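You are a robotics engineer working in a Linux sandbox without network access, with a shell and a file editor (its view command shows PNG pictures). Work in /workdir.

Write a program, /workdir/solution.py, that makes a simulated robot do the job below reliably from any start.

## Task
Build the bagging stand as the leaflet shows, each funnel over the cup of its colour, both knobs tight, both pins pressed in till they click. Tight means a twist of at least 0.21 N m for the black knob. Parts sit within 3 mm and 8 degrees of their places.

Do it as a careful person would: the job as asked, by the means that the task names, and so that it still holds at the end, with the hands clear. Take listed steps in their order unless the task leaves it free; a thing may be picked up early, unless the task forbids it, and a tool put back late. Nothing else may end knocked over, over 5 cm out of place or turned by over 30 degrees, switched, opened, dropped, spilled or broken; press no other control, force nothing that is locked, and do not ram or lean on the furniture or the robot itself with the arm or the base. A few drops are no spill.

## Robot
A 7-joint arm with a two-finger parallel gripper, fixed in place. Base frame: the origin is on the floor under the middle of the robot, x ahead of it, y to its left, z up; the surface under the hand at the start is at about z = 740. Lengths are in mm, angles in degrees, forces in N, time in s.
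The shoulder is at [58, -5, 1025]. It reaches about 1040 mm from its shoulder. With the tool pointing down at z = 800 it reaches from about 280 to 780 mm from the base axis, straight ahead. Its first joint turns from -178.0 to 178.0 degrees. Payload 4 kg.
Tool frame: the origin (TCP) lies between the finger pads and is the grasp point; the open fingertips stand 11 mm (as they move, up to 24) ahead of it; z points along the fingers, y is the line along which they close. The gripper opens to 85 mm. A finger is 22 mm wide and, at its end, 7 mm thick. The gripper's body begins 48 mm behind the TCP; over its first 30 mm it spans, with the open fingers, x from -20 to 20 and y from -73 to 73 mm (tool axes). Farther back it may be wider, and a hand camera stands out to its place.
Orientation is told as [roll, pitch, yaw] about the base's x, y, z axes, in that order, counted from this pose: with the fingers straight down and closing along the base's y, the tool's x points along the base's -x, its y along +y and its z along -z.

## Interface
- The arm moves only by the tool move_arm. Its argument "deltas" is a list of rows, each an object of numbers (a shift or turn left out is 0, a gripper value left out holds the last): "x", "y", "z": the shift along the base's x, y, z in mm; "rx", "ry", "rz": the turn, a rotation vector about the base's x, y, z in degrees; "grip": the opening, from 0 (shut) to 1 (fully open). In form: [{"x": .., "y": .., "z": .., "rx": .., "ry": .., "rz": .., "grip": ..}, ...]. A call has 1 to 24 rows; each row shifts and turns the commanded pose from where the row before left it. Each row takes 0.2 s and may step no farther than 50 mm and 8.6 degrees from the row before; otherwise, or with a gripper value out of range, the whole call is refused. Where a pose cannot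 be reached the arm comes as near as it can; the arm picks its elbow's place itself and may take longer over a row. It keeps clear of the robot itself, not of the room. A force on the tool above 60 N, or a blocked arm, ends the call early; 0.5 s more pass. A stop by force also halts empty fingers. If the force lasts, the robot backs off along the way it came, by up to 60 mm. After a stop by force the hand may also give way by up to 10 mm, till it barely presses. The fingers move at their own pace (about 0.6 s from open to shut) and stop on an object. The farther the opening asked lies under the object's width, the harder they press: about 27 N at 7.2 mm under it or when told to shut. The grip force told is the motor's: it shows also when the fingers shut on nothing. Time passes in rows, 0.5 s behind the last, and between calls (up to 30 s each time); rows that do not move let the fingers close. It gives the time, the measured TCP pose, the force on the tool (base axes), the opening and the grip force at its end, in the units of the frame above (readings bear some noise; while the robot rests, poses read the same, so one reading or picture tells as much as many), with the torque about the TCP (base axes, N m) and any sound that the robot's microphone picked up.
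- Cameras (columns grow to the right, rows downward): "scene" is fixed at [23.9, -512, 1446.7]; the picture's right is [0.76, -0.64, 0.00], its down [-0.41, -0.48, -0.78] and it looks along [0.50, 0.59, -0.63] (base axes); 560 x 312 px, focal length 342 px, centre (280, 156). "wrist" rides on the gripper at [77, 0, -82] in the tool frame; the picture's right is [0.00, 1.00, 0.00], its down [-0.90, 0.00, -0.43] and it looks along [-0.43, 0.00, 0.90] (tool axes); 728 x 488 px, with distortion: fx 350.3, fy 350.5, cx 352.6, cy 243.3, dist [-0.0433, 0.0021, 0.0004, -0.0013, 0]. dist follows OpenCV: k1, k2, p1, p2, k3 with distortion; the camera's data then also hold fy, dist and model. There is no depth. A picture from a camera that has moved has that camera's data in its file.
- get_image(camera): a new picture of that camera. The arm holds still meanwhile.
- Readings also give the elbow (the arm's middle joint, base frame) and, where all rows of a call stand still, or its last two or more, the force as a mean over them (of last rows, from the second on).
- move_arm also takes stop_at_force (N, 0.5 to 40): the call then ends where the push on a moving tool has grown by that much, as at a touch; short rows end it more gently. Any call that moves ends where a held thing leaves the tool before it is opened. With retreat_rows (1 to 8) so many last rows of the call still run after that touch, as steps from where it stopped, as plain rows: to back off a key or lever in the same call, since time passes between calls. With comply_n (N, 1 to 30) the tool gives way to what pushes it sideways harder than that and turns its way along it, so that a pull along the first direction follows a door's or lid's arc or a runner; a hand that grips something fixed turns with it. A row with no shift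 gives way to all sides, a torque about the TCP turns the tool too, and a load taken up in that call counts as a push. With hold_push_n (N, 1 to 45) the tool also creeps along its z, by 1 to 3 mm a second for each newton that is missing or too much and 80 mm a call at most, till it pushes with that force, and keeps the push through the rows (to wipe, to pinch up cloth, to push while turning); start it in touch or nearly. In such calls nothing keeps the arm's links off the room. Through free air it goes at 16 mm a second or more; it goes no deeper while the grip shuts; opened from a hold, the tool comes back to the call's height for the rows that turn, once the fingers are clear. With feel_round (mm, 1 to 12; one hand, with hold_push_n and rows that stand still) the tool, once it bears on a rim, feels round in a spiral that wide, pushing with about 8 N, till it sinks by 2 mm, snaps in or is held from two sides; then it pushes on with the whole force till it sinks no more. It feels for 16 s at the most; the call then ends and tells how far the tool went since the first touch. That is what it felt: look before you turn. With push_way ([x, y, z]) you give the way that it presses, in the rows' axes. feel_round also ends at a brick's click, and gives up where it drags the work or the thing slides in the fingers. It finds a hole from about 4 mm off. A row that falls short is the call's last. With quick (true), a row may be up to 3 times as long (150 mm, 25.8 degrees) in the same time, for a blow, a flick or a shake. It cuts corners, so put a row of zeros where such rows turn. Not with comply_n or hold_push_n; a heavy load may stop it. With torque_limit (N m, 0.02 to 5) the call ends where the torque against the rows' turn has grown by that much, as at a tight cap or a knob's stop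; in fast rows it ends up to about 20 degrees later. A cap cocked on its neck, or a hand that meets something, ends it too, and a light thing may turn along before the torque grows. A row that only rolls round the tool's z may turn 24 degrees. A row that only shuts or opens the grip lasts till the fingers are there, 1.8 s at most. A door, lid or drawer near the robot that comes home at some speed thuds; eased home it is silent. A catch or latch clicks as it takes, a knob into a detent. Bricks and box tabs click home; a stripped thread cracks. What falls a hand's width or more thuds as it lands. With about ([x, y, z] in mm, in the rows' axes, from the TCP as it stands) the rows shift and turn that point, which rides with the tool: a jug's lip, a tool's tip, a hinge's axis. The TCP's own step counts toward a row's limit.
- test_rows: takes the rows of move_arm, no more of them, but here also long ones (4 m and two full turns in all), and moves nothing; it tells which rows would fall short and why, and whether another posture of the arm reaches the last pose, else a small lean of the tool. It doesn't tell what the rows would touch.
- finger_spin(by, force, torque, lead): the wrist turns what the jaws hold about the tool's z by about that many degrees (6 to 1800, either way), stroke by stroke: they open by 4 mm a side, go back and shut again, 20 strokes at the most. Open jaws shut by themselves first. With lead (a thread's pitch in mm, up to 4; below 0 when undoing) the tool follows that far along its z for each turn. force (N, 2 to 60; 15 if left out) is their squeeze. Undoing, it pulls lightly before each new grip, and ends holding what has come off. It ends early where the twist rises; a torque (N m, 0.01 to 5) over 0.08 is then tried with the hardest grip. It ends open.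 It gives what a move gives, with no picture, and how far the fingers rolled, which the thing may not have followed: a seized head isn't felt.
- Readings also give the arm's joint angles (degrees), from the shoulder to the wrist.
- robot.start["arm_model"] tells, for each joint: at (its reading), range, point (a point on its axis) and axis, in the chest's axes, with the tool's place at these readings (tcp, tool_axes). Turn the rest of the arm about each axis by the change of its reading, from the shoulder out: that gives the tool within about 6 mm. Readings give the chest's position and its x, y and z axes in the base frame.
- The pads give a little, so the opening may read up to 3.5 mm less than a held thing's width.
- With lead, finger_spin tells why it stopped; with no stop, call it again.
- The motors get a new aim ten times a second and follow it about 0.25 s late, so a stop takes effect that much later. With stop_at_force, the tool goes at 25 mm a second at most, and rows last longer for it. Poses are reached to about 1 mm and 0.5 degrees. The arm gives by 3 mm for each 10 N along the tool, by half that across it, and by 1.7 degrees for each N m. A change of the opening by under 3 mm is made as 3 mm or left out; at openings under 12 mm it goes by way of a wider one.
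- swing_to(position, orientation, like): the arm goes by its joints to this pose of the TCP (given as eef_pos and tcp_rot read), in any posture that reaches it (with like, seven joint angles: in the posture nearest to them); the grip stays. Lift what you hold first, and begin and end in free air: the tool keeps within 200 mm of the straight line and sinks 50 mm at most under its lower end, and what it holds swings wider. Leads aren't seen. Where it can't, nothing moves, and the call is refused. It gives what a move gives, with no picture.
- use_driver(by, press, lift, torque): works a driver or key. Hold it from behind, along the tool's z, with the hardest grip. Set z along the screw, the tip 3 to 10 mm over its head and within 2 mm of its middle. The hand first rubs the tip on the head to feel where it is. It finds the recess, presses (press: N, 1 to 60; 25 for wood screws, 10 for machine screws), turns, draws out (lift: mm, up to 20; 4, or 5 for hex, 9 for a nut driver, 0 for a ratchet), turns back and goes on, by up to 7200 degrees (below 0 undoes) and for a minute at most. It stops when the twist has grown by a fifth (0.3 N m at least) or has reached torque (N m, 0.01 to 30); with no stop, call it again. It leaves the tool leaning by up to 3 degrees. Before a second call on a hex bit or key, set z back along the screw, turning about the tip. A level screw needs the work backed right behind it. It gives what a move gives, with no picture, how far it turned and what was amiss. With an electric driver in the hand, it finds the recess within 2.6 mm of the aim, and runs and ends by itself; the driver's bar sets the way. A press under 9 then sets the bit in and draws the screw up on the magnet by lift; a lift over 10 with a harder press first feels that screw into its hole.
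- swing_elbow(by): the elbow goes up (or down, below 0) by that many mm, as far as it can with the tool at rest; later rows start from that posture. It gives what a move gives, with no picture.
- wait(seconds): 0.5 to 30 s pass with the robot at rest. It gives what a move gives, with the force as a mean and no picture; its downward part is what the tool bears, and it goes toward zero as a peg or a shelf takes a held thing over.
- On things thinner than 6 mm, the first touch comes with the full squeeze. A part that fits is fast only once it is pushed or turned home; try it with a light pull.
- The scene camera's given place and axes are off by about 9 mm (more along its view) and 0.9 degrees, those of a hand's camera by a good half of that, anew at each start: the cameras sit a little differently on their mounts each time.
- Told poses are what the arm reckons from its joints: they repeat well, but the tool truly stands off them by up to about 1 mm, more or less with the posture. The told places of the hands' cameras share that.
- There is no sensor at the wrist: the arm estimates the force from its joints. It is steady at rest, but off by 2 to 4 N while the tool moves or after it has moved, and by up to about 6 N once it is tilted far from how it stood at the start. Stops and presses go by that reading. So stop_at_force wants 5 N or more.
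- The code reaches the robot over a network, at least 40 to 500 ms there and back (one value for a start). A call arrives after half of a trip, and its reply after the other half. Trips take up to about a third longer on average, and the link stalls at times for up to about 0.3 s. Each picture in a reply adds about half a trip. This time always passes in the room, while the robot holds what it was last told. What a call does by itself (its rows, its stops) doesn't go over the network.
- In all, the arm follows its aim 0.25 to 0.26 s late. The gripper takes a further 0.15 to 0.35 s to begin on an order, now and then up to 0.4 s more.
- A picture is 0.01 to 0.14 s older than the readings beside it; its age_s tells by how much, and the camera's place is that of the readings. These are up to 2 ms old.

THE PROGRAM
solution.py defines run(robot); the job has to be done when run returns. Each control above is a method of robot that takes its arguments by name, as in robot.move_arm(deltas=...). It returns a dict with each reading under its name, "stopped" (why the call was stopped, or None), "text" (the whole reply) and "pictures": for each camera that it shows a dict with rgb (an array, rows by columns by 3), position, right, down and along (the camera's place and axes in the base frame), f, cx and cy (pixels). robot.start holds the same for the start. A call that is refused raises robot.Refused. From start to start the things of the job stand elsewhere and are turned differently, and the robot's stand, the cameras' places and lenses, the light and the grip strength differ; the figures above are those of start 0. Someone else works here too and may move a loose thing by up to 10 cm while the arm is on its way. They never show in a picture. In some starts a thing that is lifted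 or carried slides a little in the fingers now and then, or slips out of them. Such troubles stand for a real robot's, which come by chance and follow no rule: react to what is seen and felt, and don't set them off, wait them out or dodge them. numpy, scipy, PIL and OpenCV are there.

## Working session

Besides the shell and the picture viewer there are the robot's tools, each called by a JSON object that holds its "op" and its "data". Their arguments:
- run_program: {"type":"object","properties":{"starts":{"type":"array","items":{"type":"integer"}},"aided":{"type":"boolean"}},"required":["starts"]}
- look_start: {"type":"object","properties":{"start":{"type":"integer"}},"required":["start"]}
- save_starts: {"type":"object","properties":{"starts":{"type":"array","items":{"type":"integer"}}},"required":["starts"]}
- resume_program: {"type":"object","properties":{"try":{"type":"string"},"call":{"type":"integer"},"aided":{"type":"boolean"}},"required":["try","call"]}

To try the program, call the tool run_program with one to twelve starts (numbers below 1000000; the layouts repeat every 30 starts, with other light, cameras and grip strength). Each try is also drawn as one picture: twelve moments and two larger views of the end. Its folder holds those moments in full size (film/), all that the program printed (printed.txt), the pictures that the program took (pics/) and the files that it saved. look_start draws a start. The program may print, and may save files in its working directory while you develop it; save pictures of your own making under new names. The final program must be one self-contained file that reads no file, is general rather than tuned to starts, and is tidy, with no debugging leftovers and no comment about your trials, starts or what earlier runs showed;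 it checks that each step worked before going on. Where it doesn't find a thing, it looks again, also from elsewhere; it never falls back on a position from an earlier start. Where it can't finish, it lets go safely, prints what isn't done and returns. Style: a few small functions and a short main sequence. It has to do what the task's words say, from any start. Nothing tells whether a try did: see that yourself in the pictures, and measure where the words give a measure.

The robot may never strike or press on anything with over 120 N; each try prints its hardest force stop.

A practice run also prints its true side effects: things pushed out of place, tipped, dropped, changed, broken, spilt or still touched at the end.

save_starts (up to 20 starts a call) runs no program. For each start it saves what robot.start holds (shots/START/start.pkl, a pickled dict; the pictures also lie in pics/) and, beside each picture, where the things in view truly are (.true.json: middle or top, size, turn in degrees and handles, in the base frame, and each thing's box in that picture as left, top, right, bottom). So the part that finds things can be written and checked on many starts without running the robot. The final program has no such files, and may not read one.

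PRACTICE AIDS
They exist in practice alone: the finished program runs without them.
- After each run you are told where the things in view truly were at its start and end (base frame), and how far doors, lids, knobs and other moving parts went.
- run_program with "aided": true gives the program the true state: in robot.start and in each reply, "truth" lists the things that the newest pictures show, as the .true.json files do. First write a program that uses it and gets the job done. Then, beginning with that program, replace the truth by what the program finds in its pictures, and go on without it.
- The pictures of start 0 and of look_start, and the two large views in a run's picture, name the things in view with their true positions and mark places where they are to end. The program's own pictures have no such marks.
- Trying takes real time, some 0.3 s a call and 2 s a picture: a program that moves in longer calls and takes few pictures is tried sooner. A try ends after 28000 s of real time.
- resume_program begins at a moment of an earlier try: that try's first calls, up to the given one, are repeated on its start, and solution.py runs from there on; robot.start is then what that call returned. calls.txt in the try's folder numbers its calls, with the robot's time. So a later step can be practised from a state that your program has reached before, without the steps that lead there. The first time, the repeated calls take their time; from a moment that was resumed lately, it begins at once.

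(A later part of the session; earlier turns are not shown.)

```bash
cd /workdir; wc -l dev/src/*.py; cat dev/src/50_arm.py dev/src/60_plan.py
```

```text
  197 dev/src/10_geometry.py
   88 dev/src/20_models.py
  154 dev/src/30_fit.py
  309 dev/src/40_find.py
  258 dev/src/50_arm.py
  212 dev/src/60_plan.py
  137 dev/src/70_bench.py
  411 dev/src/80_work.py
   59 dev/src/90_main.py
 1825 total
# ---------------------------------------------------------------- the arm

SHOULDER, UPPER_ARM, FOREARM, WRIST_TO_TCP = np.array([60, 0, 1025.0]), 420.8, 314.4, 309.5
JOINT_AXES, JOINT_LIMITS = [Z, Y, -Z, Y, -Z, Y, -Z], np.array([175, 126, 175, 145, 175, 117, 175])
NEAREST, FARTHEST = 255, 722


class Trouble(Exception):
    """A step that did not work out."""


class Refusal(Trouble):
    """A call that the robot did not take."""


def tool_at(joints):
    frame = pose(SHOULDER)
    for axis, angle, length in zip(JOINT_AXES, joints, (0, UPPER_ARM, 0, FOREARM, 0, WRIST_TO_TCP, 0)):
        frame = frame @ pose(rotation=turn(axis * angle)) @ pose(length * Z)
    return frame @ pose(rotation=turn(180 * Z))


def wrist_of(tool):
    return tool[:3, 3] - WRIST_TO_TCP * tool[:3, 2] - SHOULDER


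def strain(joints):
    """How uncomfortable postures are: elbow out, wrist twisted, joints near their ends."""
    return (np.square(joints[..., 2::2] / (45, 70, 130)).sum(-1) / 2
            + np.square(np.maximum(25 + abs(joints) - JOINT_LIMITS, 0)).sum(-1) / 400)


def posture(tool):
    """The most comfortable joint angles for a tool pose, and their cost (inf: out of reach)."""
    wrist = wrist_of(tool)
    if not NEAREST - 1 < norm(wrist) < FARTHEST + 1:
        return None, np.inf
    q4 = np.arccos((wrist @ wrist - UPPER_ARM ** 2 - FOREARM ** 2) / (2 * UPPER_ARM * FOREARM))
    q3 = np.radians(np.arange(-70, 71, 7))
    ahead, aside = FOREARM * np.sin(q4) * np.array([np.cos(q3), -np.sin(q3)])
    out = np.sqrt(np.maximum(wrist[:2] @ wrist[:2] - aside ** 2, 1))
    q2 = np.arctan2(out, wrist[2]) - np.arctan2(ahead, UPPER_ARM + FOREARM * np.cos(q4))
    q1 = np.arctan2(wrist[1], wrist[0]) - np.arctan2(aside, out)
    forearm = Rotation.from_euler("ZYZ", np.c_[q1, q2, -q3]).as_matrix() @ turn(np.degrees(q4) * Y)
    rest = forearm.transpose(0, 2, 1) @ tool[:3, :3] @ turn(180 * Z)
    joints = np.degrees(np.c_[q1, q2, q3, np.full(len(q3), q4), -np.arctan2(rest[:, 1, 2], rest[:, 0, 2]),
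                              np.arccos(np.clip(rest[:, 2, 2], -1, 1)), -np.arctan2(rest[:, 2, 1], -rest[:, 2, 0])])
    joints = np.r_[joints, wrap(joints * (1, 1, 1, 1, 1, -1, 1) + (0, 0, 0, 0, 180, 0, 180))]
    costs = strain(joints) + max(norm(wrist) - 690, 0) / 30
    costs[(abs(joints) > JOINT_LIMITS - 3).any(1) | np.tile(out < 50, 2)] = np.inf
    return joints[costs.argmin()], costs.min()


def within_reach(tool):
    """The pose, shifted towards or away from the robot as far as needed to be reached."""
    wrist = wrist_of(tool)
    out = np.sqrt(max(np.clip(norm(wrist), NEAREST, FARTHEST) ** 2 - wrist[2] ** 2, 0))
    return pose(unit(wrist * (1, 1, 0)) * (out - norm(wrist[:2]))) @ tool


def between(start, goal):
    """Poses along the straight way to the goal; the hand's camera never swings round by the robot's side."""
    def split(tool):
        lean = turn_onto(-Z, tool[:3, 2])
        bearing, facing = [np.degrees(np.arctan2(way[1], way[0])) for way in (tool[:3, 3], lean.T @ tool[:3, 0])]
        return np.r_[tool[:3, 3], turn_of(lean), bearing + wrap(facing - bearing)]

    a, b = split(start), split(goal)
    b[6] = a[6] + wrap(b[6] - a[6]) if abs(wrap(b[6] - a[6])) < 25 else b[6]
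    count = int(max(norm((b - a)[:3]) / 40, (norm((b - a)[3:6]) + abs(b - a)[6]) / 8)) + 1
    return [pose(v[:3], turn(v[3:6]) @ turn((v[6] + 180) * Z) @ TOOL_DOWN) for v in np.linspace(a, b, count + 1)[1:]]


def difference(a, b):
    """How far apart two poses are, in mm and in degrees."""
    return norm(a[:3, 3] - b[:3, 3]), norm(turn_of(a[:3, :3] @ b[:3, :3].T))


class Arm:
    """The robot's controls in terms of tool poses."""

    def __init__(self, robot):
        self.robot, self.correction, self.heard = robot, np.zeros(9), ""
        self.held, self.span = None, 0      # the part in the fingers (in the tool's frame) and its width between them
        self.read(robot.start)
        self.aim = self.tool
        self.mount = inv(self.tool) @ camera_pose(robot.start["pictures"]["wrist"])

    def read(self, reply):
        self.tool = pose(reply["eef_pos"], Rotation.from_euler("xyz", reply["tcp_rot"], True).as_matrix() @ TOOL_DOWN)
        self.width, self.joints = reply["grip_width"], np.array(reply["joint angles"])
        self.force, self.stopped, self.text = np.array(reply["wrist_force"]), reply.get("stopped"), reply.get("text", "")
        self.heard += str(reply.get("heard") or "")
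        self.calls = getattr(self, "calls", -1) + 1; self.reply = reply  # dbg
        log(f"#{self.calls}", self.tool[:3, 3].round(1), self.joints.round(), self.force, self.width, f"t={reply['time_s']:.0f}/{time.time() - T0:.0f}", (self.stopped or "")[:60], reply.get("heard", ""))  # dbg

    def command(self, control, **arguments):
        try:
            self.read(getattr(self.robot, control)(**arguments))
        except self.robot.Refused as refusal:
            log("REFUSED", control, arguments.get("like"))  # dbg
            raise Refusal(f"{control} was refused: {refusal}") from None
        self.aim = self.tool

    def follow(self, poses, width=None, **options):
        """Moves through the poses, a row each. Tells whether nothing stopped it."""
        for first in range(0, len(poses), 24):
            chain = [self.aim, *poses[first:first + 24]]
            steps = [np.r_[b[:3, 3] - a[:3, 3], turn_of(b[:3, :3] @ a[:3, :3].T)] for a, b in zip(chain, chain[1:])]
            rows = [dict(zip(("x", "y", "z", "rx", "ry", "rz"), step.tolist())) for step in steps]
            grip = {} if width is None else {"grip": float(np.clip(width / 85, 0, 1))}
            self.command("move_arm", deltas=[{**row, **grip} for row in rows], **options)
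            if self.stopped or max(difference(self.tool, chain[-1])) > 6:
                return False
            self.aim = chain[-1]
        return True

    def go(self, goal, **options):
        return self.follow(between(self.aim, goal), **options)

    def trim(self, goal):
        """Moves to the goal in free air, and once more if the measured pose falls short of it."""
        self.go(goal)
        shift, angle = difference(self.tool, goal)
        if 1.2 < shift < 10 or 0.5 < angle < 5:
            self.aim = self.tool
            self.go(goal)

    def roll_to(self, goal):
        """Goes to a nearby pose that differs mostly by a roll, in the long rows that rolling allows."""
        way = between(self.aim, goal)
        rolls = [turn_of(b[:3, :3] @ a[:3, :3].T)[2] for a, b in zip([self.aim, *way], way)]
        steps = np.linspace(-sum(rolls), 0, 2 + int(abs(sum(rolls)) / 24))
        self.go(goal @ pose(rotation=turn(-steps[0] * Z)))
        self.follow([goal @ pose(rotation=turn(-step * Z)) for step in steps[1:]])

    def grip(self, width):
        self.follow([self.aim], width)

    def swing(self, joints):
        """Goes straight by the joints, in legs so short that the tool hardly bows off a straight line."""
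        for count in range(1, 9):
            stops = np.linspace(self.joints, joints, 2 * count + 1)
            places = np.array([tool_at(stop)[:3, 3] for stop in stops])
            bows = places[1::2] - (places[:-1:2] + places[2::2]) / 2
            if norm(bows, axis=1).max() < 100 and bows[:, 2].min() > -20:
                break
        for stop in stops[2::2]:
            angles = Rotation.from_matrix(tool_at(stop)[:3, :3] @ TOOL_DOWN).as_euler("xyz", True)
            self.command("swing_to", position=tool_at(stop)[:3, 3].tolist(), orientation=angles.tolist(), like=stop.tolist())
            log("swung", self.joints - stop)  # dbg

    def strained(self, bearable):
        """Whether the joints have drifted into a posture that much less comfortable than needed."""
        best, _ = posture(self.tool)
        return best is not None and strain(self.joints) > strain(best) + bearable

    def look(self):
        reply = self.robot.get_image(camera="wrist")
        self.calls += 1; self.truth = reply.get("truth"); log(f"#{self.calls} look"); SHOTS[self.calls] = self.tool, self.width  # dbg
        return View(reply["pictures"]["wrist"], self.tool, self.width, self.mount, self.correction)

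    def looking(self, eye, target, top):
        """The tool pose that puts the camera at the eye, facing the target, with the picture's top that way."""
        along = unit(target - eye)
        right = unit(np.cross(along, top))
        return within_reach(pose(eye, np.c_[right, np.cross(along, right), along]) @ inv(self.mount))


# ---------------------------------------------------------------- keeping clear

def skin_of(thing, spacing):
    """Points all over the outside of a thing."""
    half = thing.shape.half
    if isinstance(thing.shape, Block):
        grid = np.array(list(itertools.product(*[np.linspace(-h, h, 2 + int(2 * h / spacing)) for h in half])))
        return apply(thing.pose, grid[np.isclose(abs(grid), half).any(1)])
    corners = thing.shape.section
    outline = np.vstack([np.linspace(a, b, 1 + int(norm(b - a) / spacing), endpoint=False)
                         for a, b in zip(corners, np.roll(corners, -1, 0))])
    return apply(thing.pose, np.vstack([ring(r, z, 6 + int(6.3 * r / spacing))[:, :3] for r, z in outline if r > 0]))


@lru_cache(maxsize=None)
def hand_skin(width):
    """Points on the hand, each with the berth it needs: little at the fingertips, more farther back."""
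    points = np.vstack([skin_of(part, 5 if part.place[2] > -20 else 9 if part.place[2] > -110 else 15)
                        for part in hand(width)])
    return np.c_[points, np.interp(fingertip(width) - points[:, 2], (0, 15, 110, 250), (0.7, 1.5, 4, 12))]


def room_for(tool, skin, obstacles, enough=30):
    """The least room to spare between the skin's points, carried by the tool, and the obstacles."""
    points, room = apply(tool, skin[:, :3]), enough
    low, high = points.min(0) - enough, points.max(0) + enough
    for thing in obstacles:
        least, most = thing.bounds
        if (least < high).all() and (most > low).all():
            near = ((points > least - room - 12) & (points < most + room + 12)).all(1)
            room = np.min(thing.distance(points[near]) - skin[near, 3], initial=room)
            if room < 0:
                break
    return room


def clear_way(start, goal, skin, obstacles):
    """The lowest way up, across and down that keeps a good berth; a long way also clears things not known of."""
    rooms = [min(room_for(end, skin, obstacles), 3) - 1 for end in (start, goal)]
    stray = [box("stray", (-2000, -2000, 0), (2000, 2000, TABLE_Z + 70))] if difference(start, goal)[0] > 60 else []
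    for height in min(start[2, 3], goal[2, 3]) + np.arange(0, 320 + abs(start - goal)[2, 3], 25):
        over_start, over_goal = [pose(max(height - end[2, 3], 0) * Z) @ end for end in (start, goal)]
        legs = [between(over_start, over_goal), between(start, over_start), between(over_goal, goal)]
        across, up, down = [[within_reach(tool) for tool in leg] for leg in legs]
        checks = (across[::-1], obstacles + stray, 14), (up, obstacles, rooms[0]), (down, obstacles, rooms[1])
        if all(room_for(tool, skin, things) >= least for leg, things, least in checks for tool in leg):
            way = [start, *up, *across, *down]
            return [tool for a, b in zip(way, way[1:]) if max(difference(a, b)) > 1e-3
                    for tool in (between(a, b) if difference(a, b)[0] > 48 else [b])]
    raise Trouble("no clear way")


def straighten(arm, goal, skin, obstacles):
    """Swings, clear of everything, into the comfortable posture for a pose over the goal."""
    def aloft(tool):
        poses = [within_reach(pose(rise * Z) @ tool) for rise in range(0, 260, 20)]
        poses = [lifted for lifted in poses if np.isfinite(posture(lifted)[1])] or poses[:1]
        return max(poses, key=lambda lifted: room_for(lifted, skin, obstacles, 70) + min(lifted[2, 3], TABLE_Z + 180))

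    arm.follow(clear_way(arm.aim, aloft(arm.tool), skin, obstacles))
    start, end = arm.joints, posture(aloft(goal))[0]
    least = min(room_for(tool_at(joints), skin, obstacles, 50) for joints in (start, end)) - 5
    for lift in range(0, 60, 8):
        stops = [start, *(np.linspace(start, end, 9)[[1, 7]] - lift * np.eye(7)[1])[:2 * (lift > 0)], end]
        sweep = np.vstack([np.linspace(a, b, 2 + int(abs(b - a).max() / 5)) for a, b in zip(stops, stops[1:])])
        if all(room_for(tool_at(joints), skin, obstacles, 50) >= least for joints in sweep):
            log("straighten", start.round(), end.round(), lift, least)  # dbg
            with suppress(Refusal):
                for stop in stops[1:]:
                    arm.swing(stop)
            return


def travel(arm, goal, obstacles, width=None, bearable=2):
    """Takes the hand, and what it holds, to the goal without touching anything, and into a fair posture."""
    skin = hand_skin(round(max(arm.width, width or 0)))
    if arm.held:
        skin = np.r_[skin, np.pad(skin_of(arm.held, 8), ((0, 0), (0, 1)))]
    for attempt in range(3):
        if attempt:
            straighten(arm, goal, skin, obstacles)
        arrived = arm.follow(clear_way(arm.aim, goal, skin, obstacles), width)
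        if arm.stopped:
            raise Trouble(f"stopped on the way: {arm.stopped}")
        if arrived and (attempt or not arm.strained(bearable)):
            return
    raise Trouble("could not reach a pose")


# ---------------------------------------------------------------- planning grasps

@dataclass(frozen=True, eq=False)
class Kind:
    """How a kind of part is handled. It is held across its own y axis, spun about its z as the hold says."""
    entry: float            # how far above its seat it begins to engage
    holds: tuple            # (x, z, spin): where the pads take it, best first
    depths: tuple           # how far the fingertips reach past that point, best first
    lean: float             # the most that the hand may lean when it sets the part in
    reversible: bool = False
    sides: tuple = (0,)     # how far off the pads' middle that point may lie
    rights: tuple = ()      # tilts from which it falls flat by itself
    lying: float = 90       # its tilt when it lies on its side
    cant: float = 0         # how far it is rolled towards the robot on the way in, to keep the hand off the bridge


OFF_MIDDLE = (0, 4, -4, 7, -7)
KINDS = {CUP: Kind(12, ((0, 14, 0), (0, 4, 0)), (12, 6), 25),
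         TUBE: Kind(ROD_TOP - BASE_TOP, ((0, 22, 0), (0, 8, 0), (0, -8, 0)), (14, 7, 3, 0), 25, True),
         BRIDGE: Kind(ROD_TOP - BASE_TOP - 70, ((0, 0, 0),), (9, 2.5), 15, True),
         WASHER: Kind(ROD_TOP - BASE_TOP - 78, ((0, 0, 0),), (2.8, 1, -1), 15, True, OFF_MIDDLE, (22, 45)),
         KNOB: Kind(8, ((0, 3, 0),), (7, 4, 1), 0, False, OFF_MIDDLE),
         FUNNEL: Kind(20, ((0, 23, 0),), (12, 6), 25, lying=71),
         PIN: Kind(12, ((0, 16, 0), (0, 4, 0)), (10, 2, 1), 55, False, (0, 9, -9)),
         PAD: Kind(40, tuple((x, 0, spin) for x in (-36, 36) for spin in (0, 180)), (3, 1), 35, cant=5.5),
         KEEPER: Kind(29, ((0, 0, 0), (0, 0, 90)), (4.5, 2.5, 0.5), 25, True, OFF_MIDDLE, (20, 38))}
RELEASE = 7
LEANS = sorted({side * lean for lean in (0, 12, 24, 35, 45, 55, 66, 78, 90) for side in (-1, 1)})


@dataclass(frozen=True, eq=False)
class Grasp:
    tool: np.ndarray        # in the part's frame
    width: float
    lean: float = 0
    cost: float = 0


@dataclass
class Plan:
    grasp: Grasp
    opening: float          # of the fingers on the way to the part
    pick: np.ndarray        # the tool's pose on the part
    place: np.ndarray       # the tool's pose with the part at its goal
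    cost: float

    @property
    def goal(self):
        return self.place @ inv(self.grasp.tool)


@lru_cache(maxsize=None)
def symmetries(shape):
    """The turns that leave a part as it is."""
    spins = range(0, 360, 15) if isinstance(shape, Lathe) else (0,) if shape is PAD else (0, 180)
    flips = (0, 180) if KINDS[shape].reversible else (0,)
    return np.array([pose(rotation=turn(flip * X) @ turn(spin * Z)) for flip in flips for spin in spins])


@lru_cache(maxsize=None)
def grasps(shape):
    """All ways to hold a kind of part, cheapest first."""
    kind, found = KINDS[shape], []
    for (i, (x, z, spin)), (j, depth), lean, side in itertools.product(enumerate(kind.holds), enumerate(kind.depths),
                                                                       LEANS, kind.sides):
        width = round(2 * abs(turn(spin * Z)[:, 1]) @ shape.half)
        tool = pose((x, 0, z), turn(spin * Z) @ turn(lean * Y) @ TOOL_DOWN) @ pose((side, 0, depth - fingertip(width)))
        found.append(Grasp(tool, width, lean, 0.3 * i + 0.6 * j + abs(lean) / 20 + abs(side) / 7))
    return sorted(found, key=lambda grasp: grasp.cost)


def hidden_share(part, tool, obstacles):
    """How much of a part the obstacles hide from the hand camera, or nearly so."""
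    points, eyes = part.corners[::1 + len(part.corners) // 16], apply(tool, CAMERA_AT + np.outer((-14, 0, 14), Y))
    near = [thing for thing in obstacles if thing.bounds[1][2] > part.place[2] and thing.distance(part.place) < 100]
    return np.mean([np.any([np.zeros(len(points), bool)] + [thing.hides(points, eye) for thing in near], 0) for eye in eyes])


def plausible(tools, width, obstacles):
    """Which of the tool poses point down enough and keep the hand's corners out of the large obstacles."""
    corners = np.vstack([part.corners for part in hand(width) if isinstance(part.shape, Block)])
    kept = np.flatnonzero(tools[:, 2, 2] < -0.53)
    for thing in [thing for thing in obstacles if thing.shape.half.max() > 130]:
        points = corners @ tools[kept, :3, :3].transpose(0, 2, 1) + tools[kept, None, :3, 3]
        kept = kept[thing.distance(points).min(1) > 0.5]
    return kept


def best_tool(part, poses, grasp, opening, ways, obstacles):
    """Of these poses of a grasped part, the hand's most comfortable one with room for the fingers and the ways out."""
    best, tools = (np.inf, None), poses @ grasp.tool
    shut, opened = hand_skin(grasp.width), hand_skin(round(opening))
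    body, fingers = opened[opened[:, 2] < -15], opened[opened[:, 2] >= -15]
    rated = [(posture(tools[k])[1] + (angle_between(tools[k, :3, 2], -Z) / 50) ** 2, k)
             for k in plausible(tools, grasp.width, obstacles)]
    for cost, k in sorted(rated):
        if cost + 0.1 >= best[0]:
            break
        tool, thing = tools[k], replace(part, pose=poses[k])
        checks = [(tool, shut, obstacles)] + [(way(tool), opened, [*obstacles, thing]) for way in ways]
        if all(room_for(*check, 3) >= 0 and np.isfinite(posture(check[0])[1]) for check in checks):
            tall = [other for other in obstacles if other.bounds[1][2] > apply(tool, fingers[:, :3])[:, 2].min()]
            cost += (12 - min(room_for(way(tool), body, obstacles, 12) for way in ways)) / 6
            cost += (5 - room_for(tool, fingers, tall, 5)) / 3 + 3 * hidden_share(thing, ways[-1](tool), obstacles)
            best = min(best, (cost, tool), key=lambda option: option[0])
    return best


def raised(height):
    return lambda tool: pose(height * Z) @ tool


def drawn_back(distance):
    return lambda tool: tool @ pose(-distance * Z)


def placing(part, goals, obstacles, entry=0, most_lean=90):
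    """Gives a function that tells, for a grasp, the cost and the tool's pose to set the part at the best of the goals."""
    ways_out = [raised(h) for h in (entry + 25, *np.linspace(0, entry + 10, 2 + int(entry / 15)))]
    poses = (np.reshape(goals, (-1, 1, 4, 4)) @ symmetries(part.shape)).reshape(-1, 4, 4)

    @lru_cache(maxsize=None)
    def place(grasp):
        allowed = poses if abs(grasp.lean) <= most_lean else poses[:0]
        return best_tool(part, allowed, grasp, grasp.width + RELEASE, ways_out, obstacles)

    return place


def plan_move(part, place, obstacles, failed=()):
    """The best way to take a part and to place it, or None. Grasps that have failed before count as dearer."""
    best, ways_in = None, [raised(20)] + [drawn_back(d) for d in (0, 15, 45)]
    for grasp, gap in itertools.product(grasps(part.shape), (16, 8)):
        cost = grasp.cost + (16 - gap) / 8 + 1.5 * failed.count(grasp)
        if best and cost + 0.3 >= best.cost or place(grasp)[1] is None:
            continue
        cost += place(grasp)[0]
        if best is None or cost < best.cost:
            extra, pick = best_tool(part, part.pose @ symmetries(part.shape), grasp, grasp.width + gap, ways_in, obstacles)
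            if pick is not None and (best is None or cost + extra < best.cost):
                best = Plan(grasp, grasp.width + gap, pick, place(grasp)[1], cost + extra)
    return best


def roomy_spots(bench, obstacles):
    """The few spots on the base or the board with most room round them, each with what it lies on and what stands up."""
    found = []
    for support in (BASE, BOARD):
        top = support.bounds[1][2]
        spots = np.array([(x, y, top) for x in range(-340, 341, 10) for y in range(-130, 131, 10)])
        spots = spots[(abs(support.local(spots)) < support.shape.half + (-35, -35, 1)).all(1)]
        higher = [thing for thing in obstacles if thing.bounds[1][2] > bench.board[2, 3] + top + 2]
        above = apply(bench.board, spots + np.array([12, 60, 110])[:, None, None] * Z)
        rooms = np.min([thing.distance(above).min(0) for thing in higher]
                       + [norm(above[0] - spot, axis=1) - 15 for spot in bench.uneven], 0)
        comforts = np.minimum(rooms, 90) - abs(norm(above[0, :, :2], axis=1) - 540) / 8
        found += [(comfort, spot, support, higher) for comfort, spot, room in zip(comforts, spots, rooms) if room > 30]
    chosen = []
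    for _, *option in sorted(found, key=lambda option: -option[0]):
        chosen += [option] if len(chosen) < 4 and all(norm(option[0] - other[0]) > 60 for other in chosen) else []
    return chosen


def free_spots(part, tilts, bench, obstacles):
    """Poses, a little above the ground, in which the part can be left with one of these tilts."""
    holders = [bench.board @ stored.pose for stored in STORED if stored.name == part.name and tilts[0] == 0]
    if holders:
        return holders
    axes = [Y] if isinstance(part.shape, Lathe) else [X, Y]
    ways = [turn(yaw * Z) @ turn(tilt * axis) for tilt in tilts for axis in axes
            for yaw in range(0, 360, 45 if tilt or len(axes) > 1 else 360)]
    skin, found = np.pad(skin_of(replace(part, pose=np.eye(4)), 8), ((0, 0), (0, 1))), []
    for (spot, support, higher), way in itertools.product(roomy_spots(bench, obstacles), ways):
        there = pose(spot + (3 - (part.shape.hull @ way.T)[:, 2].min()) * Z, way)
        foot = apply(there, part.shape.hull * 1.15) * (1, 1, 0) + (spot[2] - 4) * Z
        if np.mean(support.distance(foot) < 0) > 0.97 and room_for(bench.board @ there, skin, higher) > 12:
            found.append(bench.board @ there)
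    return found


def canted(seat, shape):
    """The pose in which a part is brought onto its seat."""
    cant = KINDS[shape].cant
    return seat @ pose(shape.half[1] * np.sin(np.radians(cant)) * Z, turn(cant * X))


def plan_staging(part, bench, obstacles, failed):
    """A plan that stands the part up on a free spot or, failing that, lays it down where it is easiest to stand up."""
    kind = KINDS[part.shape]
    uprights = [placing(part, free_spots(part, [tilt], bench, obstacles), obstacles) for tilt in (0, *kind.rights)]
    for upright in uprights:
        plan = plan_move(part, upright, obstacles, failed)
        if plan:
            return plan
    lying = free_spots(part, [kind.lying], bench, obstacles)
    onward = [plan_move(replace(part, pose=raised(-3)(goal)), uprights[-1], obstacles) for goal in lying]
    ranked = [goal for goal, _ in sorted(zip(lying, onward), key=lambda pair: pair[1].cost if pair[1] else np.inf)]
    for goals in (ranked[:2], ranked[2:6], ranked[6:]):
        plan = plan or plan_move(part, placing(part, goals, obstacles), obstacles, failed)
    return plan


def plan_part(part, seat, bench, failed=()):
    """A plan that sets the part on its seat or, failing that, leaves it where it is easier to take. Tells which."""
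    kind, obstacles = KINDS[part.shape], bench.obstacles(part)
    direct = plan_move(part, placing(part, [canted(seat, part.shape)], obstacles, kind.entry, kind.lean), obstacles, failed)
    plan = direct or plan_staging(part, bench, obstacles, failed)
    if not plan:
        raise Trouble(f"found no way to take the {part.name}")
    return plan, plan is direct
```

```bash
cd /workdir; cat dev/src/80_work.py
```

```text
# ---------------------------------------------------------------- taking a part

def tilt_of(part):
    tilt = angle_between(part.pose[:3, 2], Z)
    return min(tilt, 180 - tilt) if KINDS[part.shape].reversible else tilt


def settled(part, bench):
    """A part that stands about upright or lies about level, set exactly so on what bears it."""
    axis = part.pose[:3, 2]
    aim = axis * (1, 1, 0) if part.shape in (PIN, TUBE, CUP) and abs(axis[2]) < 0.7 else axis * Z
    if angle_between(axis, aim) > (3.5 if part.shape in (CUP, FUNNEL, KNOB, PAD, BRIDGE) else 7):
        return part
    rotation, others = turn_onto(axis, aim) @ part.pose[:3, :3], bench.known(part)
    levels = [replace(part, pose=pose(part.place + lift * Z, rotation)) for lift in np.arange(6, -4.1, -0.25)]
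    gaps = np.minimum([gap_under(level, others) for level in levels], 0)
    sunk = np.flatnonzero(gaps < gaps[0] - 0.3)
    return levels[max(sunk[0] - 2, 0)] if len(sunk) else part


def refit_along(thing, axes, views, others, spread, reaches):
    """Refits a thing with the given freedom along and about these axes."""
    frame = pose(thing.place, axes)
    found, score = fit(views, [thing.moved(inv(frame))], frame, spread, reaches, others)
    return replace(thing.moved(found @ inv(frame)), score=score)


def locate(arm, bench, template, seat):
    """The part's pose; one that is not known, or not plainly upright, is looked at first."""
    template = replace(template, hints=[bench.board @ place for place in (template.pose, seat) if place is not None])
    part = bench.parts.get(template.name) or search(arm, bench, template)
    if part.checked:
        return part
    if tilt_of(part) > 8 or part.score < 0.55:
        lying_cup = part.shape is CUP and 50 < tilt_of(part) < 130
        found = search_near(arm, bench, replace(part, hints=[part.pose]), part.place, 15, part.pose[:3, 2] if lying_cup else None)
        log("inspected", *([found.score, apply(inv(bench.board), found.place), tilt_of(found), true_error(arm, found)] if found else []))  # dbg
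        part = found if found and found.score > FOUND else search(arm, bench, template)
    bench.parts[part.name] = replace(settled(part, bench), checked=True)
    return bench.parts[part.name]


def confirm(arm, bench, part):
    """Checks from just above the part that it is still there. Gives its pose as seen from here."""
    view = arm.look()
    slack = 0.3 if tilt_of(part) < 0.1 and part.shape is not PIN else 2
    seen = refit_along(part, np.eye(3), [view], bench.known(part), (3, 3, 0.15, slack, slack, 3), (7, 5, 3, 2, 2))
    log("confirm", part.name, seen.score, seen.place - part.place, difference(seen.pose, part.pose)[1], true_error(arm, seen))  # dbg
    if seen.score < FOUND:
        bench.lose(part)
        raise Trouble(f"the {part.name} is not where it was")
    if part.shape is CUP and mouth_first(seen, [view]) is not seen:
        bench.parts[part.name] = flipped(seen)
        raise Trouble(f"the {part.name} lies the other way round")
    return seen


def carried_along(tool, before, after):
    """A tool pose that follows a part's change of pose, but for any spin of a round part."""
    change = after.pose[:3, :3] @ before.pose[:3, :3].T
    if isinstance(before.shape, Lathe):
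        change = turn_onto(before.pose[:3, 2], after.pose[:3, 2])
    return pose(after.place, change) @ pose(-before.place) @ tool


def holds(arm):
    return arm.held is not None and -4.5 < arm.width - arm.span < 2.5


def check_hold(arm):
    if not holds(arm):
        raise Trouble(f"the {arm.held.name} is not in the fingers")


def pick(arm, bench, part, plan):
    travel(arm, within_reach(drawn_back(45)(plan.pick)), bench.obstacles(), plan.opening)
    seen = confirm(arm, bench, part)
    bench.parts[part.name], grasp = seen, carried_along(plan.pick, part, seen)
    arm.trim(drawn_back(40)(grasp))
    if not arm.follow([drawn_back(d)(grasp) for d in (*range(35, 4, -5), 3, 1.5, 0)], stop_at_force=10) and difference(arm.tool, grasp)[0] > 3:
        arm.go(drawn_back(45)(arm.tool))
        bench.lose(seen)
        raise Trouble(f"the fingers met something over the {part.name}")
    arm.grip(0)
    arm.held, arm.span = bench.parts.pop(part.name).moved(inv(arm.tool)), plan.grasp.width
    arm.held = arm.held.moved(pose(-arm.held.place * Y))
    check_hold(arm)
    arm.follow([raised(height)(arm.aim) for height in (2, 6, 14, 25)])
    check_hold(arm)


# ---------------------------------------------------------------- setting it in

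def see_held(arm, bench, view):
    """Measures how the part sits in the fingers; it may have slid or swivelled between the pads."""
    def from_guess(slide, swivel):
        guess = arm.held.moved(pose(arm.held.place + slide, turn(swivel * Y)) @ pose(-arm.held.place))
        return refit_along(guess.moved(view.tool), view.tool[:3, :3], [view], bench.known(), (2, 1, 0.7, 0.1, 3, 0.3),
                           (8, 6, 4, 3, 2, 2))

    seen = from_guess(0, 0)
    if seen.score < 0.5:
        tries = [from_guess(np.array([x, 0, z]), swivel) for x in (-4, 0, 4) for z in (0, 6) for swivel in (-15, 0, 15)]
        seen = max([seen, *tries], key=lambda thing: thing.score)
    log("held", seen.score, seen.moved(inv(view.tool)).place - arm.held.place, turn_of(seen.moved(inv(view.tool)).pose[:3, :3] @ arm.held.pose[:3, :3].T), true_error(arm, seen))  # dbg
    if seen.score > 0.42:
        arm.held = seen.moved(inv(view.tool))


def see_board(arm, bench, views):
    """Measures the board's pose anew."""
    others = [*bench.parts.values(), *([arm.held.moved(arm.tool)] if arm.held else [])]
    board, score = fit(views, LANDMARKS, bench.board, (3, 3, 0.3, 0.002, 0.002, 0.3), (7, 5, 3, 2, 2), others)
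    log("board", score, (inv(bench.board) @ board)[:3, 3], turn_of((inv(bench.board) @ board)[:3, :3]))  # dbg
    if score > 0.3:
        bench.move_board(board)


def tool_for(arm, goal):
    """The nearest tool pose that has the held part at the goal."""
    part = arm.held.moved(arm.tool)
    if isinstance(part.shape, Lathe):
        axis = part.pose[:3, 2] * np.sign(part.pose[:3, 2] @ goal[:3, 2])
        there = pose(goal[:3, 3], turn_onto(axis, goal[:3, 2]) @ part.pose[:3, :3])
    else:
        there = min((goal @ way for way in symmetries(part.shape)), key=lambda end: difference(end, part.pose)[1])
    return there @ inv(arm.held.pose)


def line_up(arm, bench, seat, height):
    """Holds the part that high over its seat, by what one picture shows of both. Gives the tool's pose at the seat."""
    for _ in range(3):
        check_hold(arm)
        view = arm.look()
        see_held(arm, bench, view)
        see_board(arm, bench, [view])
        home = tool_for(arm, bench.board @ seat)
        if room_for(home, hand_skin(round(arm.width)), bench.obstacles(), 3) < -2.5:
            raise Trouble(f"the {arm.held.name} has shifted in the fingers")
        shift, angle = difference(raised(height)(home), arm.tool)
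        arm.trim(raised(height)(home))
        if shift < 2.5 and angle < 2.5:
            break
    return home


def lower(arm, home, heights, force=8):
    """Goes straight down through the heights over a pose till something resists. Gives the height reached."""
    arm.follow([raised(height)(home) for height in heights if height < height_over(arm, home)], stop_at_force=force)
    return height_over(arm, home)


def height_over(arm, home):
    return arm.tool[2, 3] - home[2, 3]


def feel_in(arm, home, push, enough):
    """Pushes on and, unless the part sinks to that height, feels round for the opening. Gives the seat as felt."""
    for feeling in ({}, {"feel_round": 3}):
        if height_over(arm, home) > enough:
            arm.follow([arm.aim] * 5, hold_push_n=push, push_way=[0, 0, -1], **feeling)
            arm.aim = arm.tool
            log("felt", feeling, height_over(arm, home), arm.reply.get("the tool went since the first touch"))  # dbg
    return pose((arm.tool[:3, 3] - home[:3, 3]) * (1, 1, 0)) @ home


def slide_on(arm, home, entry):
    """Lowers a loose-fitting part onto its seat. Tells whether it got there."""
    heights = sorted({*range(entry - 4, entry + 4), *range(3, entry, 4), *range(-3, 3)}, reverse=True)
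    for force in (8, 13, 16, 16):
        height = lower(arm, home, heights, force)
        log("lowered to", height)  # dbg
        if height < 2.5:
            return True
        home = feel_in(arm, home, 10, max(height - 3.5, 2.5))
        if height_over(arm, home) > max(height - 2, 2.5):
            break
    return False


def rolled(axis, tool, angles):
    """The tool's poses when turned clockwise by these angles about an upright axis through a point."""
    return [pose(axis, turn(-angle * Z)) @ pose(-axis) @ tool for angle in angles]


def start_thread(arm, home, entry):
    """Sets a knob on its rod and gives it a first turn under a light push."""
    if lower(arm, home, range(entry + 8, -1, -1), 6) > entry + 3:
        home = feel_in(arm, home, 8, entry + 3)
    log("knob touches at", height_over(arm, home))  # dbg
    if height_over(arm, home) > entry + 3:
        return False
    arm.follow(rolled((home @ arm.held.pose)[:3, 3], arm.aim, range(8, 97, 8)), hold_push_n=6, push_way=[0, 0, -1])
    arm.aim = arm.tool
    return True


def press_in(arm, home, entry):
    """Starts a pin in its hole and presses it down, as hard as the fingers can hold it, till it clicks."""
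    if lower(arm, home, range(entry + 6, 0, -1), 6) > entry - 3:
        home = feel_in(arm, home, 8, entry - 3)
    if height_over(arm, home) > entry - 3:
        return False
    for depth in (2, 6):
        if CLICK not in arm.heard:
            lower(arm, home, range(entry, -depth - 1, -1), 24)
    log("pressed", arm.heard, height_over(arm, home))  # dbg
    return True


def let_go(arm, bench, rise):
    """Opens a little and leaves straight up."""
    check_hold(arm)
    part = replace(arm.held.moved(arm.tool), checked=False)
    arm.grip(arm.span + RELEASE)
    bench.parts[part.name], arm.held = part, None
    arm.follow([within_reach(raised(height)(arm.aim)) for height in (4, 12, *np.linspace(24, rise, 1 + int(rise / 30)))])


def set_down(arm, bench, place, goal):
    """Leaves the part on a free spot, to take it anew."""
    travel(arm, raised(25)(place), bench.obstacles())
    check_hold(arm)
    see_held(arm, bench, arm.look())
    home = tool_for(arm, goal)
    arm.go(raised(15)(home))
    height = lower(arm, home, (12, 9, 6, *range(3, -7, -1)), 6)
    log("set down at", height)  # dbg
    if height > 4 and holds(arm):
        bench.uneven.append(goal[:3, 3])
        raise Trouble(f"the {arm.held.name} met something where it was to be set down")
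    let_go(arm, bench, 45)


def set_in(arm, bench, plan, seat):
    """Takes the held part to its seat and leaves it there."""
    shape = arm.held.shape
    entry, insert = KINDS[shape].entry, {KNOB: start_thread, PIN: press_in}.get(shape, slide_on)
    travel(arm, raised(entry + 10)(plan.place), bench.obstacles())
    for _ in range(3):
        home = line_up(arm, bench, canted(seat, shape), entry + 10)
        if insert(arm, home, entry):
            return let_go(arm, bench, max(entry + 10, 45))
        arm.go(raised(entry + 10 - height_over(arm, home))(arm.tool))
    raise Trouble(f"the {arm.held.name} did not go in")


def free_hand(arm, bench):
    """Puts what the hand holds on a free spot."""
    for tilt in (0, KINDS[arm.held.shape].lying):
        obstacles, grasp = bench.obstacles(), Grasp(inv(arm.held.pose), arm.span)
        _, place = placing(arm.held, free_spots(arm.held, [tilt], bench, obstacles), obstacles)(grasp)
        if place is not None:
            return set_down(arm, bench, place, place @ arm.held.pose)
    put_down_here(arm, bench)


def put_down_here(arm, bench):
    lower(arm, arm.tool, range(-4, -400, -4), 6)
    let_go(arm, bench, 60)


def back_off(arm, bench):
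    """Draws back after a mishap, and notes if the part has left the fingers."""
    if arm.held and not holds(arm):
        bench.lose(arm.held.moved(arm.tool))
        arm.held = None
        arm.grip(arm.span + RELEASE)
    arm.go(within_reach(raised(40)(arm.tool)))


# ---------------------------------------------------------------- making fast and checking

STROKE, PITCH, TORQUE, CLICK = 288, 1.25, 0.33, "snap"


def tighten(arm, bench, seat):
    """Runs a started knob down stroke by stroke and then tightens it. Tells whether it took the torque."""
    def stroke_start():
        axis = (bench.board @ seat)[:3, 3]
        facing = np.degrees(np.arctan2(axis[1], axis[0])) + 180 + STROKE / 2
        return axis, pose(axis + (fingertip(width) - 1) * Z, turn(facing * Z) @ TOOL_DOWN)

    width, tight = 2 * KNOB.half[0], False
    travel(arm, raised(45)(stroke_start()[1]), bench.obstacles(), width + 12, bearable=0.2)
    see_board(arm, bench, [arm.look()])
    axis, start = stroke_start()
    arm.trim(raised(30)(start))
    if lower(arm, start, range(27, -1, -3)) > 3:
        raise Trouble("the fingers met something over the knob")
    for _ in range(12):
        arm.grip(0)
        if abs(arm.width - width) > 4:
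            break
        free = arm.follow(rolled(axis, start, range(24, STROKE + 1, 24)), torque_limit=0.24)
        log("stroke", free, arm.reply["ft_torque"])  # dbg
        arm.grip(width + 12)
        if not free:
            arm.roll_to(rolled(axis, start, [STROKE / 4])[0])
            arm.command("finger_spin", by=40, torque=TORQUE, lead=PITCH)
            log(arm.text.replace("\n", "|"))  # dbg
            tight = "twist" in (arm.stopped or "")
            if tight:
                break
        arm.roll_to(start)
    arm.grip(width + 12)
    arm.go(raised(45)(arm.aim))
    return tight


def press_top(arm, bench, seat):
    """Presses on a started pin's top with a shut fingertip. Tells whether it has clicked."""
    if CLICK not in arm.heard:
        top = (bench.board @ seat)[:3, 3] + PIN.half[2] * Z
        on_top = pose(top, bench.board[:3, :3] @ turn(90 * Z) @ turn(-12 * Y) @ turn(180 * Z) @ TOOL_DOWN) @ pose((0, 3, -fingertip(0)))
        travel(arm, raised(25)(on_top), bench.obstacles(), 0)
        arm.trim(raised(20)(on_top))
        lower(arm, on_top, np.arange(18, -14, -1.5), 42)
        arm.go(raised(45)(on_top))
        arm.grip(20)
    return CLICK in arm.heard


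def off_seat(part, seat):
    """How far a part is from its seat: sideways, upwards, and in degrees."""
    way = part.place - seat[:3, 3]
    if isinstance(part.shape, Lathe):
        return norm(way[:2]), way[2], tilt_of(part)
    return norm(way[:2]), way[2], min(difference(part.pose, seat @ way)[1] for way in symmetries(part.shape))


def is_set_in(part, seat):
    """Whether a part sits on its seat or, if it is a knob or a pin, has been started there."""
    aside, above, angle = off_seat(part, seat)
    if part.shape in (KNOB, PIN):
        return aside < 4 and above < KINDS[part.shape].entry + 3 and angle < 12
    return np.hypot(aside, above) < 2.8 and angle < 6


def is_seated(arm, bench, name, seat):
    """Looks whether the part sits where it should: from where the hand is and, in doubt, from other sides."""
    def shows_in(views):
        see_board(arm, bench, views)
        part = bench.parts[name]
        seen = refit_along(part, np.eye(3), views, bench.known(part), (1, 1, 0.5, 0.4, 0.4, 0.4), (4, 3, 2, 2))
        log("seated?", name, seen.score, seen.place - part.place, tilt_of(seen), true_error(arm, part))  # dbg
        return seen.score > 0.42 and norm(seen.place - part.place) < 2.8 and tilt_of(seen) < 6

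    bench.parts[name] = replace(bench.parts[name], pose=bench.board @ seat)
    return shows_in([arm.look()]) or shows_in(views_round(arm, bench, bench.parts[name].place, 200, 90))


def bring(arm, bench, part, seat, tried):
    """Takes a part to its seat. One that is awkward to take is only stood up elsewhere; tells which it was."""
    plan, direct = plan_part(part, bench.board @ seat, bench, tried)
    tried.append(plan.grasp)
    log("plan", part.name, direct, plan.cost, plan.opening, "leans", angle_between(plan.pick[:3, 2], -Z), angle_between(plan.place[:3, 2], -Z))  # dbg
    pick(arm, bench, part, plan)
    if direct:
        set_in(arm, bench, plan, seat)
    else:
        set_down(arm, bench, plan.place, plan.goal)
    tried.pop()
    return direct


def install(arm, bench, template, seat):
    """One step of the leaflet; after a mishap the part is found and taken again."""
    arm.heard, tried, make_fast = "", [], {KNOB: tighten, PIN: press_top}.get(template.shape)
    for _ in range(10):
        try:
            if arm.held:
                free_hand(arm, bench)
            part = locate(arm, bench, template, seat)
            there = is_set_in(part, bench.board @ seat)
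            if not there and not bring(arm, bench, part, seat, tried):
                continue
            if template.shape is KNOB and OPTIONS.get("fast"): return  # dbg
            if (not make_fast or make_fast(arm, bench, seat)) and (there or is_seated(arm, bench, part.name, seat)):
                return
            bench.lose(bench.parts[part.name])
            raise Trouble(f"the {part.name} is not home")
        except Trouble as trouble:
            print(f"{trouble}; trying again")
            log("TROUBLE", trouble)  # dbg
            back_off(arm, bench)
    for put_away in (free_hand, put_down_here):
        with suppress(Trouble):
            if arm.held:
                put_away(arm, bench)
    raise Trouble(f"the {template.name} could not be fitted")


# ---------------------------------------------------------------- the job

def leaflet_steps(colours):
    """The parts in the leaflet's order, each with its seat in the board's frame."""
    sides, bridge_top = list(zip(("left", "right"), ROD_X)), BASE_TOP + 78
    bottoms = ([(f"{colour} cup", x, ROW_Y, BASE_TOP - 12) for colour, x in zip(colours, SEAT_X)]
               + [(f"{side} tube", x, ROW_Y, BASE_TOP) for side, x in sides]
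               + [("bridge", 0, ROW_Y, BASE_TOP + 70)]
               + [(f"{side} washer", x, ROW_Y, bridge_top) for side, x in sides]
               + [(f"{side} knob", x, ROW_Y, bridge_top + 8) for side, x in sides]
               + [(f"{colour} funnel", x, ROW_Y, bridge_top - 20) for colour, x in zip(colours, SEAT_X)]
               + [(f"{which} pin", PIN_X, y, BASE_TOP - 12) for which, y in zip(("far", "near"), PIN_Y)]
               + [("pad", PIN_X + 60, np.mean(PIN_Y), BASE_TOP), ("keeper", PIN_X, np.mean(PIN_Y), BASE_TOP + 11)])
    parts = {part.name: part for part in KIT + STORED}
    return [(parts[name], pose((x, y, z + parts[name].shape.half[2]), turn(90 * (name == "keeper") * Z)))
            for name, x, y, z in bottoms]
```

```bash
cd /workdir; cat dev/src/70_bench.py dev/src/90_main.py; cat dev/x6.py; grep -v look runs/028_start134/log.txt | sed -n '5,6p' | cut -c1-900
```

```text
# ---------------------------------------------------------------- the bench as it is known

COLOURS = ("blue", "yellow", "red")
KIT = ([Thing(f"{colour} {name}", shape, None, colour) for name, shape in (("funnel", FUNNEL), ("cup", CUP))
        for colour in COLOURS] + [Thing("keeper", KEEPER, None, "yellow")]
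       + [Thing(f"{which} {name}", shape, None, colour) for which in ("left", "right")
          for name, shape, colour in (("tube", TUBE, "green"), ("knob", KNOB, "black"), ("washer", WASHER, "white"))])
STORED = [standing("bridge", BRIDGE, 0, -100, 21), standing("pad", PAD, 260, -110, 17),
          standing("far pin", PIN, 288, 130, 11), standing("near pin", PIN, 332, 130, 11)]
FOUND = 0.35


@dataclass
class Bench:
    board: np.ndarray
    leaflet: np.ndarray = None
    parts: dict = field(default_factory=dict)
    last_seen: dict = field(default_factory=dict)
    uneven: list = field(default_factory=list)      # spots where a part met something as it was set down

    def lose(self, part):
        self.parts.pop(part.name, None)
        self.last_seen[part.name] = part.place * (1, 1, 0) + (TABLE_Z + 20) * Z

    def move_board(self, board):
        """Takes in a new pose of the board; what lies on it has gone along."""
        for name, part in self.parts.items():
            if (abs(apply(inv(self.board), part.place)[:2]) < BOARD.shape.half[:2]).all():
                self.parts[name] = part.moved(board @ inv(self.board))
        self.board = board

    def obstacles(self, without=None):
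        fixed = [thing.moved(self.board) for thing in (TABLE, *LANDMARKS, *CLEATS)]
        return (fixed + [BEHIND_LEAFLET.moved(self.leaflet), *[thing.moved(self.board) for thing in NEXT_BENCH]]
                + [part for part in self.parts.values() if without is None or part.name != without.name])

    def known(self, without=None):
        return [thing for thing in self.obstacles(without) if thing.name != "neighbour"]


UNKNOWN = [box("table", (-2000, -2000, 0), (2000, 2000, TABLE_Z + 150))]


def view_from(arm, frame, eye, target, top=Y, obstacles=UNKNOWN):
    """A picture from an eye to a target, all given in a frame."""
    travel(arm, arm.looking(apply(frame, eye), apply(frame, target), frame[:3, :3] @ top), obstacles, 85)
    return arm.look()


def overview(arm):
    """Looks down from high up, at one bearing after another, till the board shows."""
    arm.go(within_reach(pose([*arm.tool[:2, 3], TABLE_Z + 380], arm.tool[:3, :3])))
    views, ahead = [], np.degrees(np.arctan2(arm.tool[1, 3], arm.tool[0, 3]))
    for bearing in (np.clip(ahead, -15, 60), 45, 0, -45, 90):
        views.append(view_from(arm, pose(TABLE_Z * Z, turn(bearing * Z)), (500, 0, 560), (500, 0, 0), X))
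        board, match = find_board(views)
        log("board", match)  # dbg
        if match > 0.5:
            return board, views
    raise Trouble("the work board was not found")


def survey(arm, board, shift=0):
    """Pictures all over the board and the table round it."""
    near = [((x + shift, -70, 385), (x + shift, -130, 0)) for x in (-340, -170, 0, 170, 340)]
    far = [((x - shift, 90, 390), (x - shift, 110, 0)) for x in (350, 230, 70, -120, -240, -360)]
    return [view_from(arm, board, *stand) for stand in near + far]


def place_board(arm, bench, views):
    """Calibrates the camera on the board and finds the leaflet."""
    slanted = [view_from(arm, bench.board, (110 * side, 10, 330), (20 * side, 20, 20), side * X + 0.2 * Y)
               for side in (-1, 1)]
    bench.board, arm.correction = calibrate(views + slanted, bench.board)
    bench.leaflet, score = find_leaflet(views[-6:], bench.board)
    log("calibrated", bench.board[:3, 3], turn_of(bench.board[:3, :3]), arm.correction, "leaflet", score)  # dbg


def space_for(bench, views, low=(-550, -230), high=(450, 460)):
    return Space(views, bench.board, (*low, 0), (*high, 100), [BEHIND_LEAFLET.moved(bench.leaflet), BASE.moved(bench.board)])


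def explore(arm):
    """Finds the board, the leaflet and the parts. Gives the bench and the leaflet's order of colours."""
    board, views = overview(arm)
    bench = Bench(board)
    views += survey(arm, board)
    place_board(arm, bench, views)
    bench.parts = {part.name: replace(part.moved(bench.board), checked=True) for part in STORED}
    space = space_for(bench, views[-11:])
    for part in KIT:
        found = find_part(space, part, bench.known())
        if found and found.score > FOUND:
            bench.parts[part.name] = found
        log(part.name, *([found.score, apply(inv(bench.board), found.place), angle_between(found.pose[:3, 2], Z)] if found else []))  # dbg
    return bench, read_colour_order(views, bench.leaflet)


def views_round(arm, bench, spot, height, spread, along=None):
    """Pictures of a spot from three sides, and from both ends of a level way along, as far as the arm gets there."""
    frame, views = pose(spot, turn(np.degrees(np.arctan2(spot[1], spot[0])) * Z)), []
    stands = [(spread * np.array(side), (0, 0, 0)) for side in ((-0.3, 1, 0), (0.4, 0, 0), (-0.3, -1, 0))]
    for way in () if along is None else unit(along * (1, 1, 0)) @ frame[:3, :3] * [[1], [-1]]:
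        stands.append((160 * way, 70 * way))
    for eye, target in stands:
        for rise in (0, 60, 120):
            try:
                views.append(view_from(arm, frame, eye + (height + rise) * Z, target, X, bench.obstacles()))
                break
            except Trouble:
                continue
    return views


def search_near(arm, bench, part, spot, reach, along=None):
    """Looks for a part within that reach of a spot."""
    views = views_round(arm, bench, spot, 200 + reach, 60 + 0.3 * reach, along)
    middle, margin = apply(inv(bench.board), spot)[:2], reach + max(45, part.shape.half.max())
    return find_part(space_for(bench, views, middle - margin, middle + margin), part, bench.known(part))


def search(arm, bench, part):
    """Finds a part whose place is not known: round where it was last seen first, then all over."""
    spot = bench.last_seen.get(part.name)
    bench.parts.pop(part.name, None)
    for shift in (None, 0, 45) if spot is not None else (45, 0):
        if shift is None:
            found = search_near(arm, bench, part, spot, 130)
        else:
            found = find_part(space_for(bench, survey(arm, bench.board, shift)), part, bench.known())
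        log("search", part.name, shift, *([found.score, apply(inv(bench.board), found.place)] if found else []))  # dbg
        if found and found.score > FOUND:
            bench.parts[part.name] = found
            return found
    raise Trouble(f"the {part.name} was not found")


def run(robot):
    arm, steps = Arm(robot), leaflet_steps(COLOURS)
    try:
        bench, colours = explore(arm)
        steps = leaflet_steps(colours)
        while steps:
            save_state(arm, bench, colours, 17 - len(steps))  # dbg
            install(arm, bench, *steps[0])
            steps.pop(0)
        print("The stand is built.")
    except Trouble as trouble:
        print(f"Stopped: {trouble}. Not fitted: {', '.join(part.name for part, _ in steps)}.")
    arm.go(within_reach(raised(80)(arm.tool)))
# dbg-begin
def true_error(arm, part):
    words = [w for w in part.name.split() if w not in ("left", "right", "far", "near")]
    same = [t for t in getattr(arm, "truth", None) or [] if all(w in t["name"] for w in words)]
    if not same: return ""
    t = min(same, key=lambda t: norm(t["centre"] - part.place))
    return f"| truth {(t['centre'] - part.place).round(1)} tilt {t['tilt']}"


def save_state(arm, bench, colours, done):
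    pickle.dump(dict(board=bench.board, leaflet=bench.leaflet, mount=arm.mount, correction=arm.correction, colours=colours, done=done,
                     parts={k: (p.pose, p.score, p.checked) for k, p in bench.parts.items()}), open(f"state{done}.pkl", "wb"))
    log(f"=== state{done} at call {arm.calls} time", arm.reply["time_s"], "real", round(time.time() - T0))


def load_state(robot, path):
    d = pickle.load(open(path, "rb"))
    if "wrist" not in robot.start.get("pictures", {}): robot.start["pictures"] = robot.get_image(camera="wrist")["pictures"]
    arm = Arm(robot); arm.mount, arm.correction = d["mount"], d["correction"]
    parts = {p.name: p for p in KIT + STORED}
    return arm, Bench(d["board"], d["leaflet"], {k: replace(parts[k], pose=p, score=s, checked=c) for k, (p, s, c) in d["parts"].items()}), d["colours"], d["done"]


T0 = time.time()
OPTIONS = eval(open("/workdir/options.txt").read())


plain_run = run
def run(robot):
    try:
        if not OPTIONS or list(OPTIONS) == ["fast"]: plain_run(robot); raise SystemExit
        if OPTIONS.get("resume"):
            arm, bench, colours, done = load_state(robot, "/workdir/runs/" + OPTIONS["resume"]); arm.calls = OPTIONS.get("call", 0)
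        else:
            arm = Arm(robot); (bench, colours), done = explore(arm), 0
        i = done - 1
        for i, (part, seat) in list(enumerate(leaflet_steps(colours)))[done:OPTIONS.get("stop")]:
            save_state(arm, bench, colours, i)
            if i not in OPTIONS.get("skip", ()): install(arm, bench, part, seat)
        save_state(arm, bench, colours, i + 1)
        if OPTIONS.get("then"): exec(open(OPTIONS["then"]).read(), {**globals(), **locals()})
    except SystemExit: pass
    except Exception: print(traceback.format_exc()[-600:])
    pickle.dump(SHOTS, open("shots.pkl", "wb"))
    open("log.txt", "w").write("\n".join(LOG) + "\n")
# dbg-end
def tryswing(q):
    q=np.array(q,float); t=tool_at(q); a=Rotation.from_matrix(t[:3,:3]@TOOL_DOWN).as_euler("xyz",True)
    try: arm.read(robot.swing_to(position=t[:3,3].tolist(),orientation=a.tolist(),like=q.tolist())); arm.aim=arm.tool; log("ok",q,arm.joints.round())
    except robot.Refused as e: log("no",q,str(e))
r=robot.test_rows(deltas=[dict(x=300,y=-50,z=0)]); log({k:v for k,v in r.items() if k!='pictures'})
r=robot.test_rows(deltas=[dict(x=900,y=-50,z=0)]); log({k:v for k,v in r.items() if k!='pictures'})
arm.command("swing_elbow",by=400); log(arm.text[:300].replace("\n","|"))
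arm.command("swing_elbow",by=400)
tryswing([117,9,7,136,59,36,-87])
tryswing([94,24,-33,133,61,64,-91])
tryswing([107,-3,0,127,37,45,-60])
tryswing([90,10,0,120,37,45,-60])
tryswing([117,9,7,125,59,36,-87])
tryswing([117,9,7,136,59,36,0])
tryswing([117,9,7,136,59,36,-87])
tryswing([60,9,7,136,59,36,-87])
#62 [111.8 349.4 925.3] [  56.   68. -111.  135.   78.  117. -118.] [-0.7  0.6 -1. ] 85.30 t=154/128  
time_s: 154.0|eef_pos: [111.8, 349.4, 925.3]|tcp_rot: [17.8, 28.7, -103.4]|wrist_force: [-0.7, 0.6, -1.0]|ft_torque: [-0.37, -0.18, -0.16]|grip_width: 85.3|finger_force: 0.1|joint angles: [55.5, 68.2, -110.8, 134.6, 77.7, 117.2, -117.7]|elbow: [291.9, 311.9, 1186.9]|out of reach, approached as far a
```

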